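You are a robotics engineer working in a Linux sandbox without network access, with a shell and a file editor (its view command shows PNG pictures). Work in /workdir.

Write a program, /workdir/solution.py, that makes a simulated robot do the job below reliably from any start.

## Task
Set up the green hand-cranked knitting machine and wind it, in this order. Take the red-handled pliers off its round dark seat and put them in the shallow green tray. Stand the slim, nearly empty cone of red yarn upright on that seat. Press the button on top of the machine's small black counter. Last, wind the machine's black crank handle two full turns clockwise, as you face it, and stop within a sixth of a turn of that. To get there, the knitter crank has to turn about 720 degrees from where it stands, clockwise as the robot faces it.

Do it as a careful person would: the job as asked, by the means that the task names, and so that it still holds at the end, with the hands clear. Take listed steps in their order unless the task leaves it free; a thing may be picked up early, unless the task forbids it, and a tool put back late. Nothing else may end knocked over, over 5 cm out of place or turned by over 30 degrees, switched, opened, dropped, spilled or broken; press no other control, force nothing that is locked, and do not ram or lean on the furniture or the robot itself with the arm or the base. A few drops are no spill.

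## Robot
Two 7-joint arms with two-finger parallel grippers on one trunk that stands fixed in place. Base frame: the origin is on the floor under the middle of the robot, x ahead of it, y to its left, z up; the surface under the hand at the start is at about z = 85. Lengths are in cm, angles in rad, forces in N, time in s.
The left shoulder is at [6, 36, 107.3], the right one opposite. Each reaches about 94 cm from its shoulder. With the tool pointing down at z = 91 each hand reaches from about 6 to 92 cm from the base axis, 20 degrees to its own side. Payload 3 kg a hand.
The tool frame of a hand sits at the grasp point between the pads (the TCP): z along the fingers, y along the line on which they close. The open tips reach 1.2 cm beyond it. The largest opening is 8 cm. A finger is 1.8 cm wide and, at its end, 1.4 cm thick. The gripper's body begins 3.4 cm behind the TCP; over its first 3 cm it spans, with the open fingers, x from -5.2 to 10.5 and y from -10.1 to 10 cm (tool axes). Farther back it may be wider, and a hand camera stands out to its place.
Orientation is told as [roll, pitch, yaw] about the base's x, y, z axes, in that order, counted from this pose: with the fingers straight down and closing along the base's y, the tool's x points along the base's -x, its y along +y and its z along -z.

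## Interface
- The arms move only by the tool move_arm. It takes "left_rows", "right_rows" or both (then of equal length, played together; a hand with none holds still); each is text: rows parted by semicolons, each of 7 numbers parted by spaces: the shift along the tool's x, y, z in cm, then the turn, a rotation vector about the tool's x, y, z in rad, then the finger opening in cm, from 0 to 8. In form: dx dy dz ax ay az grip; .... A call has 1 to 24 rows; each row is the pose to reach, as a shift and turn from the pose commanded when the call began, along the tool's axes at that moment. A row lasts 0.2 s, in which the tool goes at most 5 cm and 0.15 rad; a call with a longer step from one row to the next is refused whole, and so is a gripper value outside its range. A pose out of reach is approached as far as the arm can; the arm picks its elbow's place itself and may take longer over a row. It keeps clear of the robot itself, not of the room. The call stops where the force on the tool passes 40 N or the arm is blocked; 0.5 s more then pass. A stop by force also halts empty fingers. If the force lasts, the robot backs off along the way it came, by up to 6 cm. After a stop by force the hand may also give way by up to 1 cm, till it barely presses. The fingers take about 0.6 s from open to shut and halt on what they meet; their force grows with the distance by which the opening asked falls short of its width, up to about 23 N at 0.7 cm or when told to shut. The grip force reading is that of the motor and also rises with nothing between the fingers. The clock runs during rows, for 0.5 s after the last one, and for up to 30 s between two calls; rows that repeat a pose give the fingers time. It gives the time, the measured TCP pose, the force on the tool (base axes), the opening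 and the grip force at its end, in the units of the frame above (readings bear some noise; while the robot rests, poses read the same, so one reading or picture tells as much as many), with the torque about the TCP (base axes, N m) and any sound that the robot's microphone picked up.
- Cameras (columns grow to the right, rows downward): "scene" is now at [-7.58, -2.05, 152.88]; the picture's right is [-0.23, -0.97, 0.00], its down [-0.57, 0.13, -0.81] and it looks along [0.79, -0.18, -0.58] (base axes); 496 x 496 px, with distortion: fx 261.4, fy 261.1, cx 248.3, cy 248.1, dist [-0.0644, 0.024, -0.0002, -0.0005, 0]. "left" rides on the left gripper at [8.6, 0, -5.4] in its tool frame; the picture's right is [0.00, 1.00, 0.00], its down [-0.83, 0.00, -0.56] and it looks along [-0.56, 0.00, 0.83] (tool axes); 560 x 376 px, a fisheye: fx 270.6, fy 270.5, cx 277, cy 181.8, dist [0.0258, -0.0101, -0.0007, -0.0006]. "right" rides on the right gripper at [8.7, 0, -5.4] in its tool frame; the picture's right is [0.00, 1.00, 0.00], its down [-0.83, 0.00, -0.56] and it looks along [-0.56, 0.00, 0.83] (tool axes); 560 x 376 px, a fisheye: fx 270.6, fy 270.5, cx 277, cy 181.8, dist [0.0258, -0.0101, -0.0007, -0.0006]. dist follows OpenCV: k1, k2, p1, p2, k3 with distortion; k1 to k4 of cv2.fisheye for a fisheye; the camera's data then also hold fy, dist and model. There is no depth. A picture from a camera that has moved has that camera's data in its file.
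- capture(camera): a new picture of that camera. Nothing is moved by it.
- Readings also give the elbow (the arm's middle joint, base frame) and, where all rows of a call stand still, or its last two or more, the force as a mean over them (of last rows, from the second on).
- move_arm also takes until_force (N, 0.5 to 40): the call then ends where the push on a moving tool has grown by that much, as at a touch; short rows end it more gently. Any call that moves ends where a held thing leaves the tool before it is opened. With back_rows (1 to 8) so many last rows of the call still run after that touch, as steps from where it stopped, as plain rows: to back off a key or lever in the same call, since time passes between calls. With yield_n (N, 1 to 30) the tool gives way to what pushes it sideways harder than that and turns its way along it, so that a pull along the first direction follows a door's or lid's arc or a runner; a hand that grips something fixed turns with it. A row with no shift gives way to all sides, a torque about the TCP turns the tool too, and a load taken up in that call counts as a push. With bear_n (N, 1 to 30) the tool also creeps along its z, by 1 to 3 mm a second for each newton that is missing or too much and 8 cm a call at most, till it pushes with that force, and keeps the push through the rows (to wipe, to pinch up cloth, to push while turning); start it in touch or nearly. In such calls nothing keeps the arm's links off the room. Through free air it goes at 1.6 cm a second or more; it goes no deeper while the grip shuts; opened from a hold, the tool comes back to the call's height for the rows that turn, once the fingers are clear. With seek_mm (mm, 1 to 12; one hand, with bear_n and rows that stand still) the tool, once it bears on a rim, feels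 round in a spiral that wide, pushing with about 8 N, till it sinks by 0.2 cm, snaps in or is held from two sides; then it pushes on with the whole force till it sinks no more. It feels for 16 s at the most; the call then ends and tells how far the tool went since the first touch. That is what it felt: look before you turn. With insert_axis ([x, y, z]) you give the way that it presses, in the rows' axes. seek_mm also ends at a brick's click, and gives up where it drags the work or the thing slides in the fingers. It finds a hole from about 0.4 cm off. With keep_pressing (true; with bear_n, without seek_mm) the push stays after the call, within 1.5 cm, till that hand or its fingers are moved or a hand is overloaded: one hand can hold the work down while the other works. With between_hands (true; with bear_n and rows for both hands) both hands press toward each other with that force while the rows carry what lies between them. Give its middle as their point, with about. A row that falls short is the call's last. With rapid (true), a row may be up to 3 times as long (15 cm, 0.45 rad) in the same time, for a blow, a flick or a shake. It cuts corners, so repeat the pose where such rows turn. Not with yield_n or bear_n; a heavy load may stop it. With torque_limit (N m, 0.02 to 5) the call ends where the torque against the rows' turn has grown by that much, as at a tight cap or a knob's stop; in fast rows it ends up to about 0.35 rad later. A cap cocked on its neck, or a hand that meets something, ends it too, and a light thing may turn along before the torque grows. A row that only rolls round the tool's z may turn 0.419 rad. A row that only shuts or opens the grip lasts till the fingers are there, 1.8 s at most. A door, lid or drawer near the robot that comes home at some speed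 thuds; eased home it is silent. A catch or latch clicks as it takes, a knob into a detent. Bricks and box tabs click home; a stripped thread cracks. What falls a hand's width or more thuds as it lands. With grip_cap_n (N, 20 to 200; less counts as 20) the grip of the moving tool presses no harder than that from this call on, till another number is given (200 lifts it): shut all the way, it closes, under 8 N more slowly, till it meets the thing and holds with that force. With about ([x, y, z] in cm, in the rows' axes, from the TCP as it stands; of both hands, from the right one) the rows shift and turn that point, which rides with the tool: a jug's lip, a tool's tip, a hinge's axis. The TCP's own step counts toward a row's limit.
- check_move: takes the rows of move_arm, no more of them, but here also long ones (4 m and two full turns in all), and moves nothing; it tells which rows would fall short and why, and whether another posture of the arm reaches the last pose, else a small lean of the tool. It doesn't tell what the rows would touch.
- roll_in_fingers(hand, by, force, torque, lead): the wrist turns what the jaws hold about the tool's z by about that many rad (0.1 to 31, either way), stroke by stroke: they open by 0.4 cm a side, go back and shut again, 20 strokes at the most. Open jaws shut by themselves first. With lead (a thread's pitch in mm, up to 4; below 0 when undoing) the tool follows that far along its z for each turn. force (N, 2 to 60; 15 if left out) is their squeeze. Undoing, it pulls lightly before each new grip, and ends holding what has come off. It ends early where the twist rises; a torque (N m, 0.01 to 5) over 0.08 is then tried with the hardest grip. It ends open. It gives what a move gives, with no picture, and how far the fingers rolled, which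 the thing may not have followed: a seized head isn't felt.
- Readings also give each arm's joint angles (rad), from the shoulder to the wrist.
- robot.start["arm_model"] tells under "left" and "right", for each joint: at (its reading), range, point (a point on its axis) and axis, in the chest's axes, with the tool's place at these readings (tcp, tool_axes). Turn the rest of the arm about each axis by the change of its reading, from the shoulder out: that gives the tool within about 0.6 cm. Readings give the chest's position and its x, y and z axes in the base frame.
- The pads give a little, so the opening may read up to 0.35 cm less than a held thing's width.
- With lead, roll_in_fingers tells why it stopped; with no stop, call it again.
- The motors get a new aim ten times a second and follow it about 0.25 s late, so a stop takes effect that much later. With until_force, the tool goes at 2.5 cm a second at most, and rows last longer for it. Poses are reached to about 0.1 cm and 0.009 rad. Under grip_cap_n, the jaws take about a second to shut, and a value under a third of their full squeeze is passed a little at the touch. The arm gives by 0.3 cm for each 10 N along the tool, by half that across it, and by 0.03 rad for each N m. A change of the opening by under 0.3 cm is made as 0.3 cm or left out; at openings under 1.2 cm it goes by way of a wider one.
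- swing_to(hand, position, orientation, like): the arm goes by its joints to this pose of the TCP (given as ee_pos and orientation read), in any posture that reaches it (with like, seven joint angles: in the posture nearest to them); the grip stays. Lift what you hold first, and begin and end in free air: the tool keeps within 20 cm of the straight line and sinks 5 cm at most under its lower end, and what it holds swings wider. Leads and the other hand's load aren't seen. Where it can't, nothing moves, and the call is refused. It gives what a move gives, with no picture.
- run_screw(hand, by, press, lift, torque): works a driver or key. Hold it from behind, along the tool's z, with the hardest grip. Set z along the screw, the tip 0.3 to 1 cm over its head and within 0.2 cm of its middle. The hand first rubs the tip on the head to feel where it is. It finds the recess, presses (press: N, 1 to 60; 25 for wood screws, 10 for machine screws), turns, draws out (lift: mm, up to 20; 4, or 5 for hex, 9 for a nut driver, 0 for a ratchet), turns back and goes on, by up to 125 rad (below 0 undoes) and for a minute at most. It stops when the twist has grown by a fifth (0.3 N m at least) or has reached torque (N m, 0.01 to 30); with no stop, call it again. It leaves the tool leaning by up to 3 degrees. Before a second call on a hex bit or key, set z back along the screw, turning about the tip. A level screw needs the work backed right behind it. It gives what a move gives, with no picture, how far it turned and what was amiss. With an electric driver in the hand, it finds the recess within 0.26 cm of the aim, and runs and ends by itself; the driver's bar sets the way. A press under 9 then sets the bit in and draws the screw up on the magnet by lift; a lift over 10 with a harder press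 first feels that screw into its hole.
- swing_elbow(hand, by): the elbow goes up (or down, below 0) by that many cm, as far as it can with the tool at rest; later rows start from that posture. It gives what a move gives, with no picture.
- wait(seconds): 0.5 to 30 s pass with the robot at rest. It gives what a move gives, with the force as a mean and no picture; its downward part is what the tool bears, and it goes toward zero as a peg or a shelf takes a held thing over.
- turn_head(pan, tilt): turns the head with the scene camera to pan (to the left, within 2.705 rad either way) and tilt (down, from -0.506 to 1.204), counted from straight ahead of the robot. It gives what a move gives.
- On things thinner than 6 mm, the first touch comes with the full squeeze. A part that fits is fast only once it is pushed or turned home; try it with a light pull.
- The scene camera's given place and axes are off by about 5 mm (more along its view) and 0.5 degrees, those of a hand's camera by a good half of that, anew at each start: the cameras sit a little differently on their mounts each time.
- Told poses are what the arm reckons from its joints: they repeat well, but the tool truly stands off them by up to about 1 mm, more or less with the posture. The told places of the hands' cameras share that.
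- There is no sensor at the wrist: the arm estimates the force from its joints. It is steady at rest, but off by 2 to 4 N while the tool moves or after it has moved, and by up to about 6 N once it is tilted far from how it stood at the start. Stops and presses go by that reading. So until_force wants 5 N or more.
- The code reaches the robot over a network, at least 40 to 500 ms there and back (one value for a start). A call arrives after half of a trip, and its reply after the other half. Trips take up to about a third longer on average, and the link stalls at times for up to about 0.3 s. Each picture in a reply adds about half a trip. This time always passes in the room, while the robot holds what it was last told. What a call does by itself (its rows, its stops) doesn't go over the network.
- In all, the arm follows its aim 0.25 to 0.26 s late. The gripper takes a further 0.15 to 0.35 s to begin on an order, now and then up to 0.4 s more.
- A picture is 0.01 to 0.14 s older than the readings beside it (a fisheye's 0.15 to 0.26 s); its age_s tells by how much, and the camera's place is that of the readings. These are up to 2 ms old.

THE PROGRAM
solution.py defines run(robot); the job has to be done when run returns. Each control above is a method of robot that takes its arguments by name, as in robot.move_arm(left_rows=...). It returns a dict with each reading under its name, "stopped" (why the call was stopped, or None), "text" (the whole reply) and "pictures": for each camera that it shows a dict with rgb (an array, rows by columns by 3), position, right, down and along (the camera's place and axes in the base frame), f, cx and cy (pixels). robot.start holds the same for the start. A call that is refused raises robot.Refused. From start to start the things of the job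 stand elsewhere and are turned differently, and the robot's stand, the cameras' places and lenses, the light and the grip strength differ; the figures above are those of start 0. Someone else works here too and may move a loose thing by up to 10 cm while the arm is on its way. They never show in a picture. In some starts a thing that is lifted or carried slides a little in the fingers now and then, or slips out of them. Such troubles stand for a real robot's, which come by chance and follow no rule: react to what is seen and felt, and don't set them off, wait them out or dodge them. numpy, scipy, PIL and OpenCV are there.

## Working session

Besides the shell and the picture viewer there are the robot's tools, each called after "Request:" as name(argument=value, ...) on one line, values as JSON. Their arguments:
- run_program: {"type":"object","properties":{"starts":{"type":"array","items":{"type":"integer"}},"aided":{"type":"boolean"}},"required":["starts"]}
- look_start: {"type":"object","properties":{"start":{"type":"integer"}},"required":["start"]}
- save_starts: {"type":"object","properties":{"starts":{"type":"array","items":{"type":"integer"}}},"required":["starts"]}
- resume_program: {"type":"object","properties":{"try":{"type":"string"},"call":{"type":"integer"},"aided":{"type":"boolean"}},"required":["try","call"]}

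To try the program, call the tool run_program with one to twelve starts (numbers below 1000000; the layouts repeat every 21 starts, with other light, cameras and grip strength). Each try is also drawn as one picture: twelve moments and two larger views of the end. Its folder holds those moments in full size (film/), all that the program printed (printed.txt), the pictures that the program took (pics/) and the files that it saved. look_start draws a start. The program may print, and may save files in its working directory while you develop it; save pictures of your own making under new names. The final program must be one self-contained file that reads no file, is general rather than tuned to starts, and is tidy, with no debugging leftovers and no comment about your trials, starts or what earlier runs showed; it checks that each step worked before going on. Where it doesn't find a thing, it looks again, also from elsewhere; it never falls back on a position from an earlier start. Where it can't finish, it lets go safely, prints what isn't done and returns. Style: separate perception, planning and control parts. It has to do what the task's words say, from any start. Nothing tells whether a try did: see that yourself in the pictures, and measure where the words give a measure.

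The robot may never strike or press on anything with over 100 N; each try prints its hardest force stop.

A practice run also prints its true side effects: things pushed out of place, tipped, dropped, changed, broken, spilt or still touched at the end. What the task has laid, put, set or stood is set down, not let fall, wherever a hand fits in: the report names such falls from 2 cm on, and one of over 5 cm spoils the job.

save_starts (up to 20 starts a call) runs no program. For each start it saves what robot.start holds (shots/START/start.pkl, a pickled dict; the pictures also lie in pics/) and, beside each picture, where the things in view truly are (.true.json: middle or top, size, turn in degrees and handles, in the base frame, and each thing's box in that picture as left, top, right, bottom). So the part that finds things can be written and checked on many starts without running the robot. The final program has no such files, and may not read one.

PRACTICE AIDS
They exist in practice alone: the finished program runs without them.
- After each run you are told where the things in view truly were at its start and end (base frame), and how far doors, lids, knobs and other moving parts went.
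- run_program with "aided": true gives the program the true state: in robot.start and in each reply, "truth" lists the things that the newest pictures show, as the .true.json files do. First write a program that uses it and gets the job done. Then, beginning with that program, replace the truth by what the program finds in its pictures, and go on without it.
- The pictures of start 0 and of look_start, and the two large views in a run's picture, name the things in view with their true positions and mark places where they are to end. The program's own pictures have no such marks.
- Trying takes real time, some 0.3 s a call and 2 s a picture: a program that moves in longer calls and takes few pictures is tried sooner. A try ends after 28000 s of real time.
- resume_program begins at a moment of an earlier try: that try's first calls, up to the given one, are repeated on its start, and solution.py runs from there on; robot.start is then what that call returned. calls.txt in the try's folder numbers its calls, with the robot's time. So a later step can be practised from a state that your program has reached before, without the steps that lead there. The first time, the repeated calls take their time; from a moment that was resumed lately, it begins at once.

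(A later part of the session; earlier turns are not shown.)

View /tmp/s209_all.png

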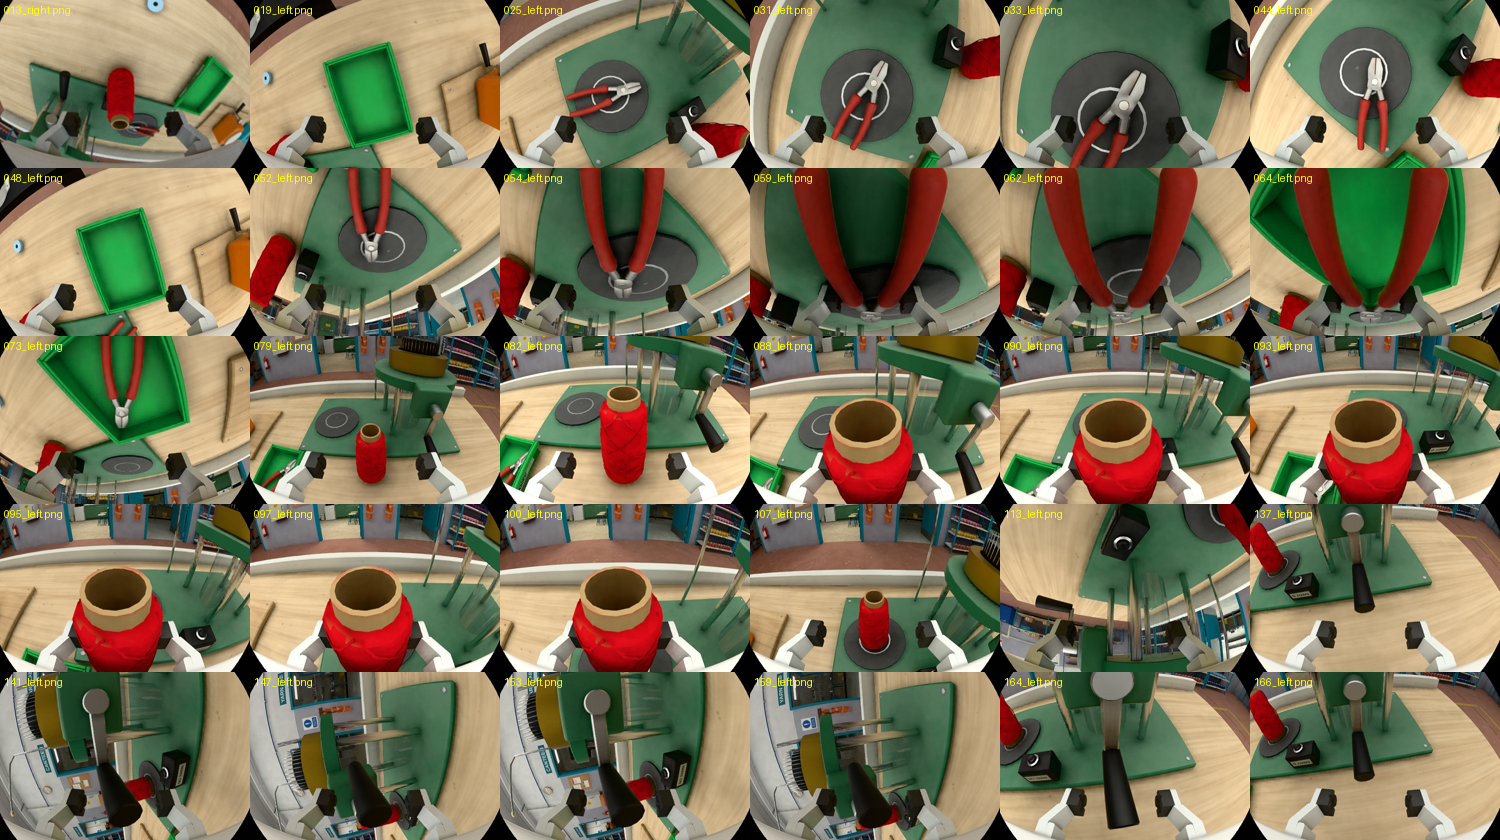

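View /tmp/s211_all.png

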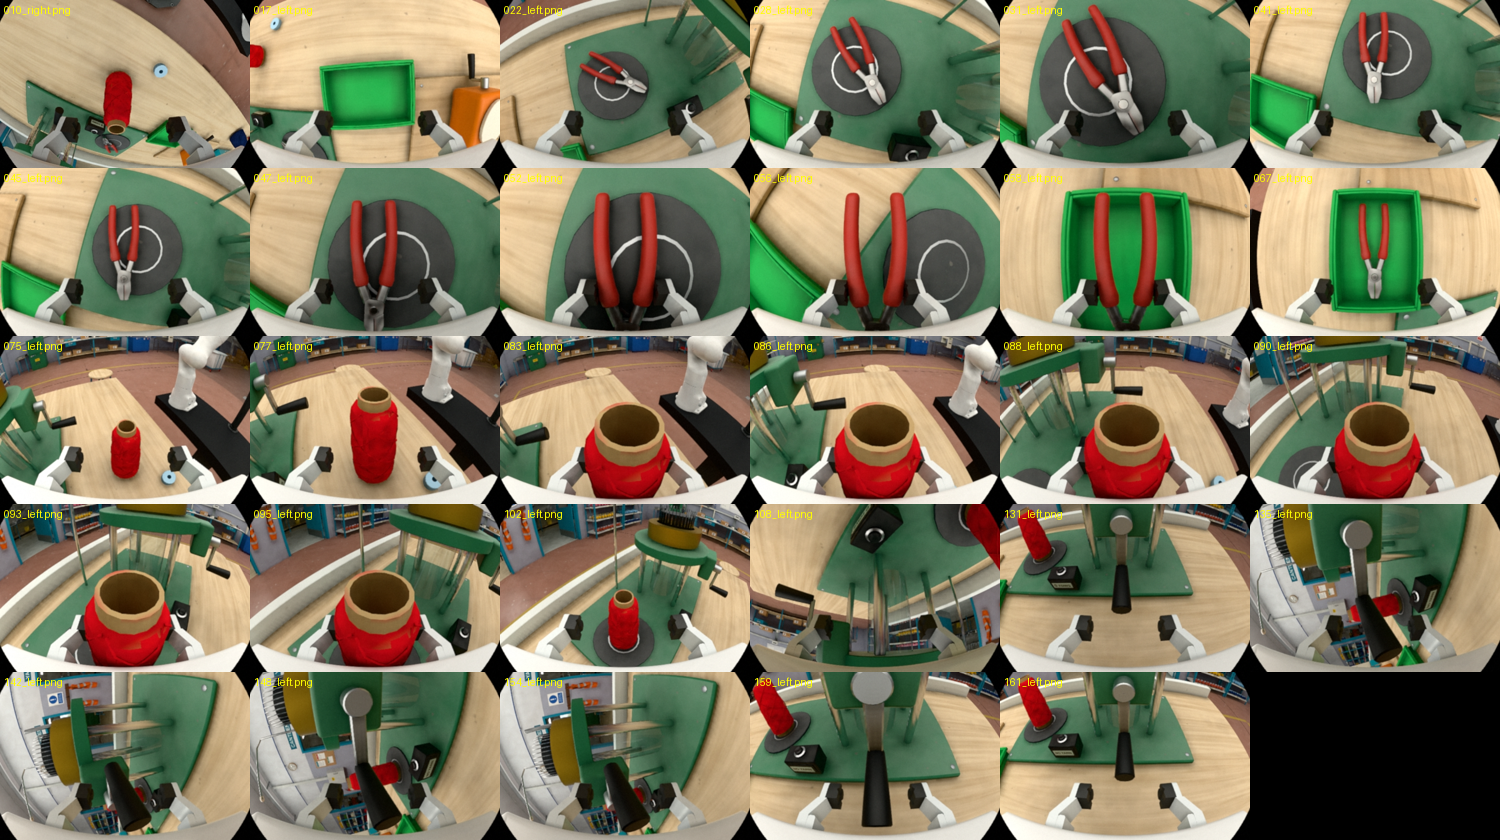

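```bash
cd /workdir && sed -n 1662,1680p solution.py; sed -n 2126,2160p solution.py; awk '{printf "%s:%s ", $2, substr($4,1,1)}' runs/066_start216/calls.txt; python - <<'E'
from PIL import Image
for name,ss in (('a',(210,212,215)),('b',(217,218,219))):
    ims=[Image.open(f'/tmp/s{s}_all.png').crop((0,0,1500,168*4)).resize((1200,538)) for s in ss]
    S=Image.new('RGB',(1200,548*3),'white')
    for i,im in enumerate(ims): S.paste(im,(0,548*i))
    S.save(f'/tmp/rest_{name}.png')
E
```

```text
    def gap(self, hand):
        return self.state[hand + "_finger_gap"]

    def force(self, hand):
        return np.array(self.state[hand + "_wrist_force"])

    def held_width(self, hand):
        """The width of what the shut fingers hold, once they press on it; about zero if they are empty."""
        for _ in range(3):
            if self.state[hand + "_finger_force"] < 8:
                self.state = self.robot.wait(seconds=0.6)
        return self.gap(hand)

    def look(self, hand):
        return View(self.robot.capture(camera=hand)["pictures"][hand], self.tool(hand), self.gap(hand))

    def look_round(self, pan, tilt):
        self.state = self.robot.turn_head(pan=float(pan), tilt=float(tilt))
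        body = self.body
        width = body.held_width(hand)
        for stretch in [up] + [across[i:i + 4] for i in range(0, len(across), 4)]:
            went = body.follow(hand, stretch)
            if body.held_width(hand) < self.EMPTY:
                return False, grip
            view = body.look(hand)
            assumed = view.tool * grip.hold.inverse()
            cone = find_held_cone(view, assumed) or assumed.backed((width - view.gap) / CONE_TAPER)
            if not went or cone.distance(assumed) > 1.2:
                return False, replace(grip, hold=cone.inverse() * view.tool)
        return True, grip

    def hoist(self, hand, cargo, grip, planner):
        """Swing a thing to over its place, where the arm cannot go there on a level path."""
        landings = planner.landings(cargo, grip, self.body.tool(hand))
        if not landings:
            return False
        self.mover.rise(hand, 10)
        return (self.holds(hand, grip) and self.mover.travel(hand, landings[0][2], grip.load, (cargo.name,))
                and self.holds(hand, grip))

    def resting_under(self, hand, grip):
        """The pose that the thing in hand has once it is lowered straight onto what is under it."""
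        pose = self.body.tool(hand) * grip.hold.inverse()
        spheres = carried(grip.shape, pose.p, pose.R)
        level = surface_under(pose.p, self.scene.machine, self.scene.tray)
        return pose.moved((level - (spheres[:, 2] - spheres[:, 3]).min()) * Z)

    def let_go(self, hand, cargo, grip):
        """Open and withdraw; fingers that have lost the thing withdraw first, so as not to stir it."""
        body = self.body
        if body.opening[hand] == 0 and body.gap(hand) > self.EMPTY:
            body.set_fingers(hand, grip.release)
        way_out = cargo.approach(body.tool(hand))[-2::-1]
1.7:s 3.4:s 5.1:s 6.6:s 8.6:s 9.8:t 10.0:c 13.9:s 14.1:c 17.6:s 19.9:s 20.1:c 22.3:s 24.2:s 24.4:c 30.7:s 31.6:m 31.8:c 33.6:m 33.8:c 36.9:m 40.1:m 41.6:m 41.8:c 43.3:m 46.6:m 46.9:c 49.2:m 49.4:c 51.8:m 53.8:m 55.2:m 56.5:m 58.5:m 60.0:m 60.2:c 63.7:s 64.6:m 64.8:c 66.7:m 66.8:c 71.0:m 73.5:m 75.5:m 77.0:m 77.2:c 79.2:m 79.3:c 81.4:m 82.7:w 82.9:c 84.7:m 84.9:c 86.8:m 87.0:c 88.6:m 90.8:m 92.5:m 94.0:m 96.5:m 96.9:c 99.5:s 101.6:s 103.1:s 104.0:m 104.3:c 106.3:m 110.3:m 112.0:m 113.7:m 115.4:m 117.1:m 118.8:m 120.5:m 122.2:m 123.8:m 125.5:m 127.2:m 130.0:m 131.7:s 133.5:s 135.3:s 137.1:s 138.8:s 139.6:m 139.8:c 143.2:m 144.3:m 148.8:m 149.0:c 154.6:m 155.7:m 161.2:m 163.9:m 164.1:c 169.9:m 171.0:m 176.6:m 179.3:m 179.5:c 185.1:m 186.2:m 191.7:m 194.6:m 194.8:c 200.4:m 201.5:m 206.2:m 206.4:c 208.0:m 208.2:c 209.9:s 212.7:s 215.5:s 216.9:t 217.2:c 219.9:t 220.1:c 
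```

View /tmp/s216_all.png

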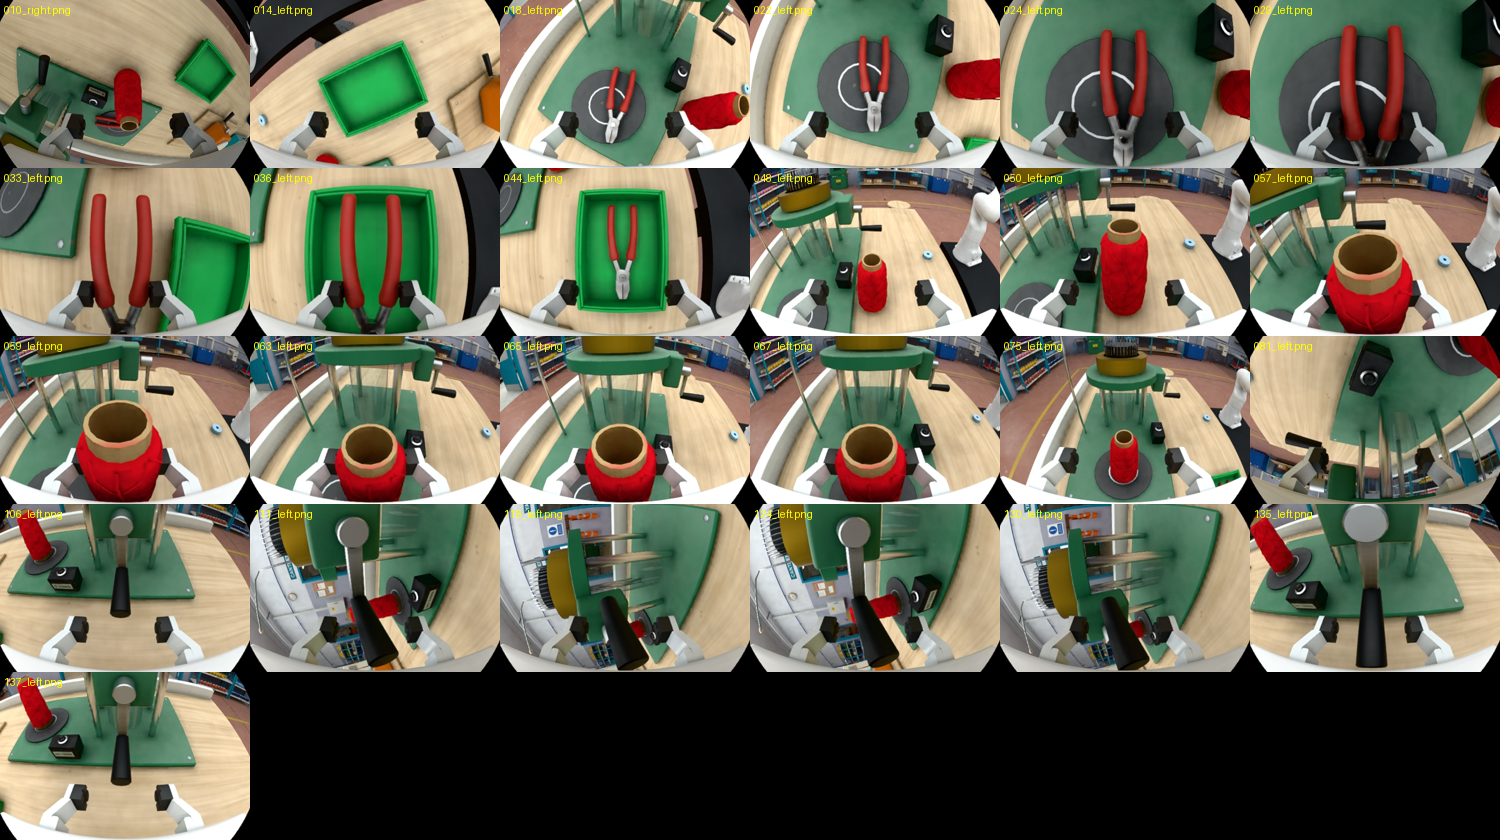

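View /tmp/rest_a.png

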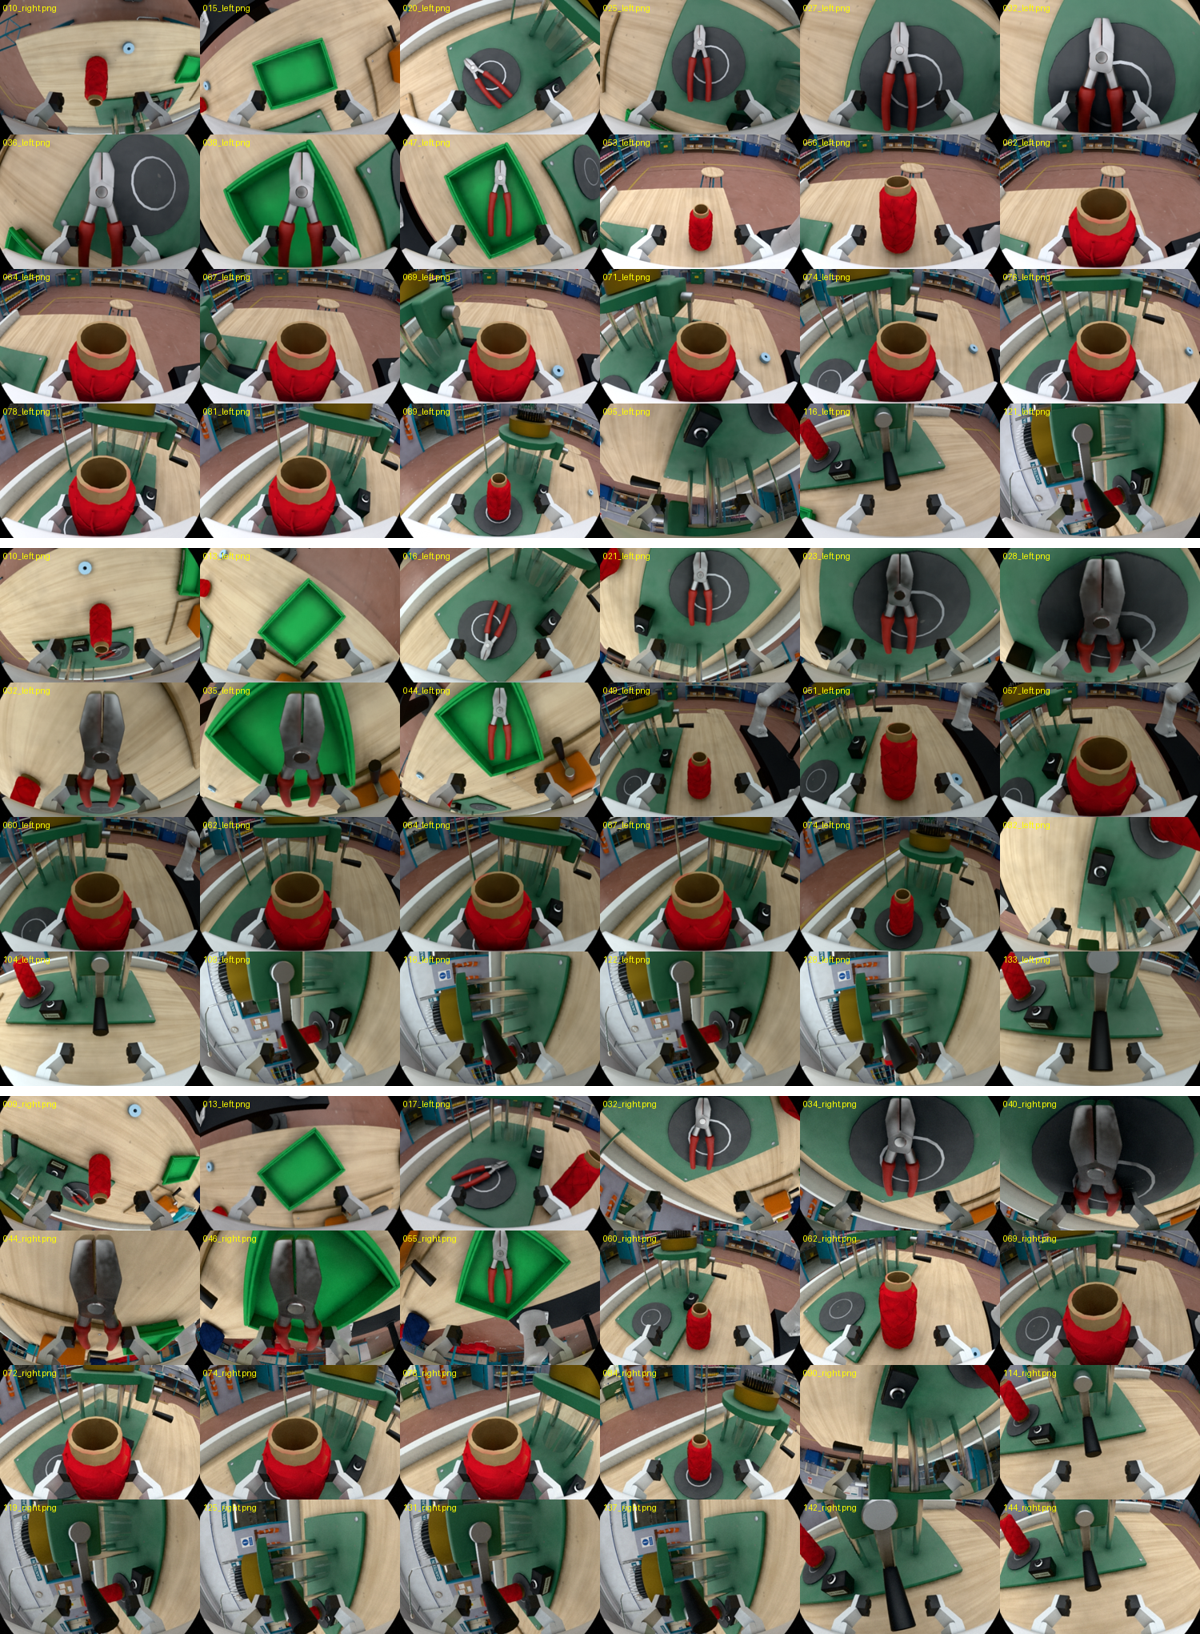

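View /tmp/rest_b.png

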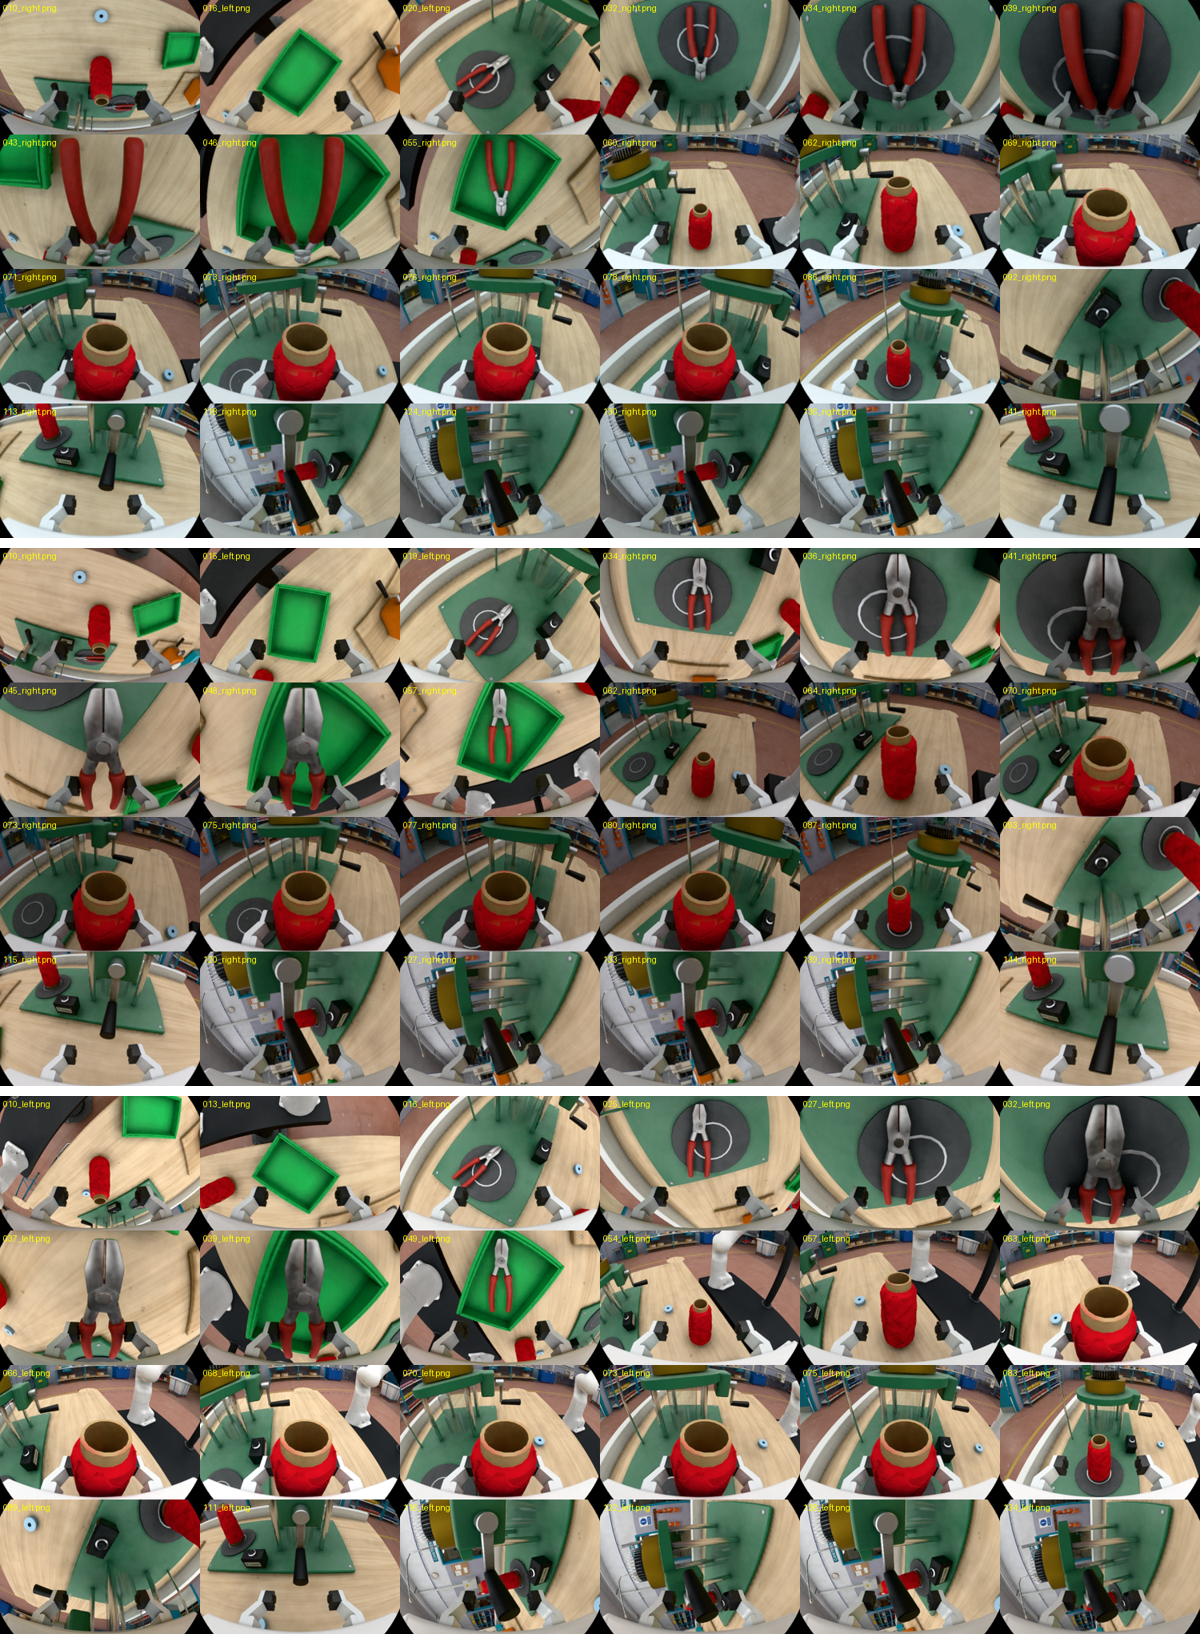

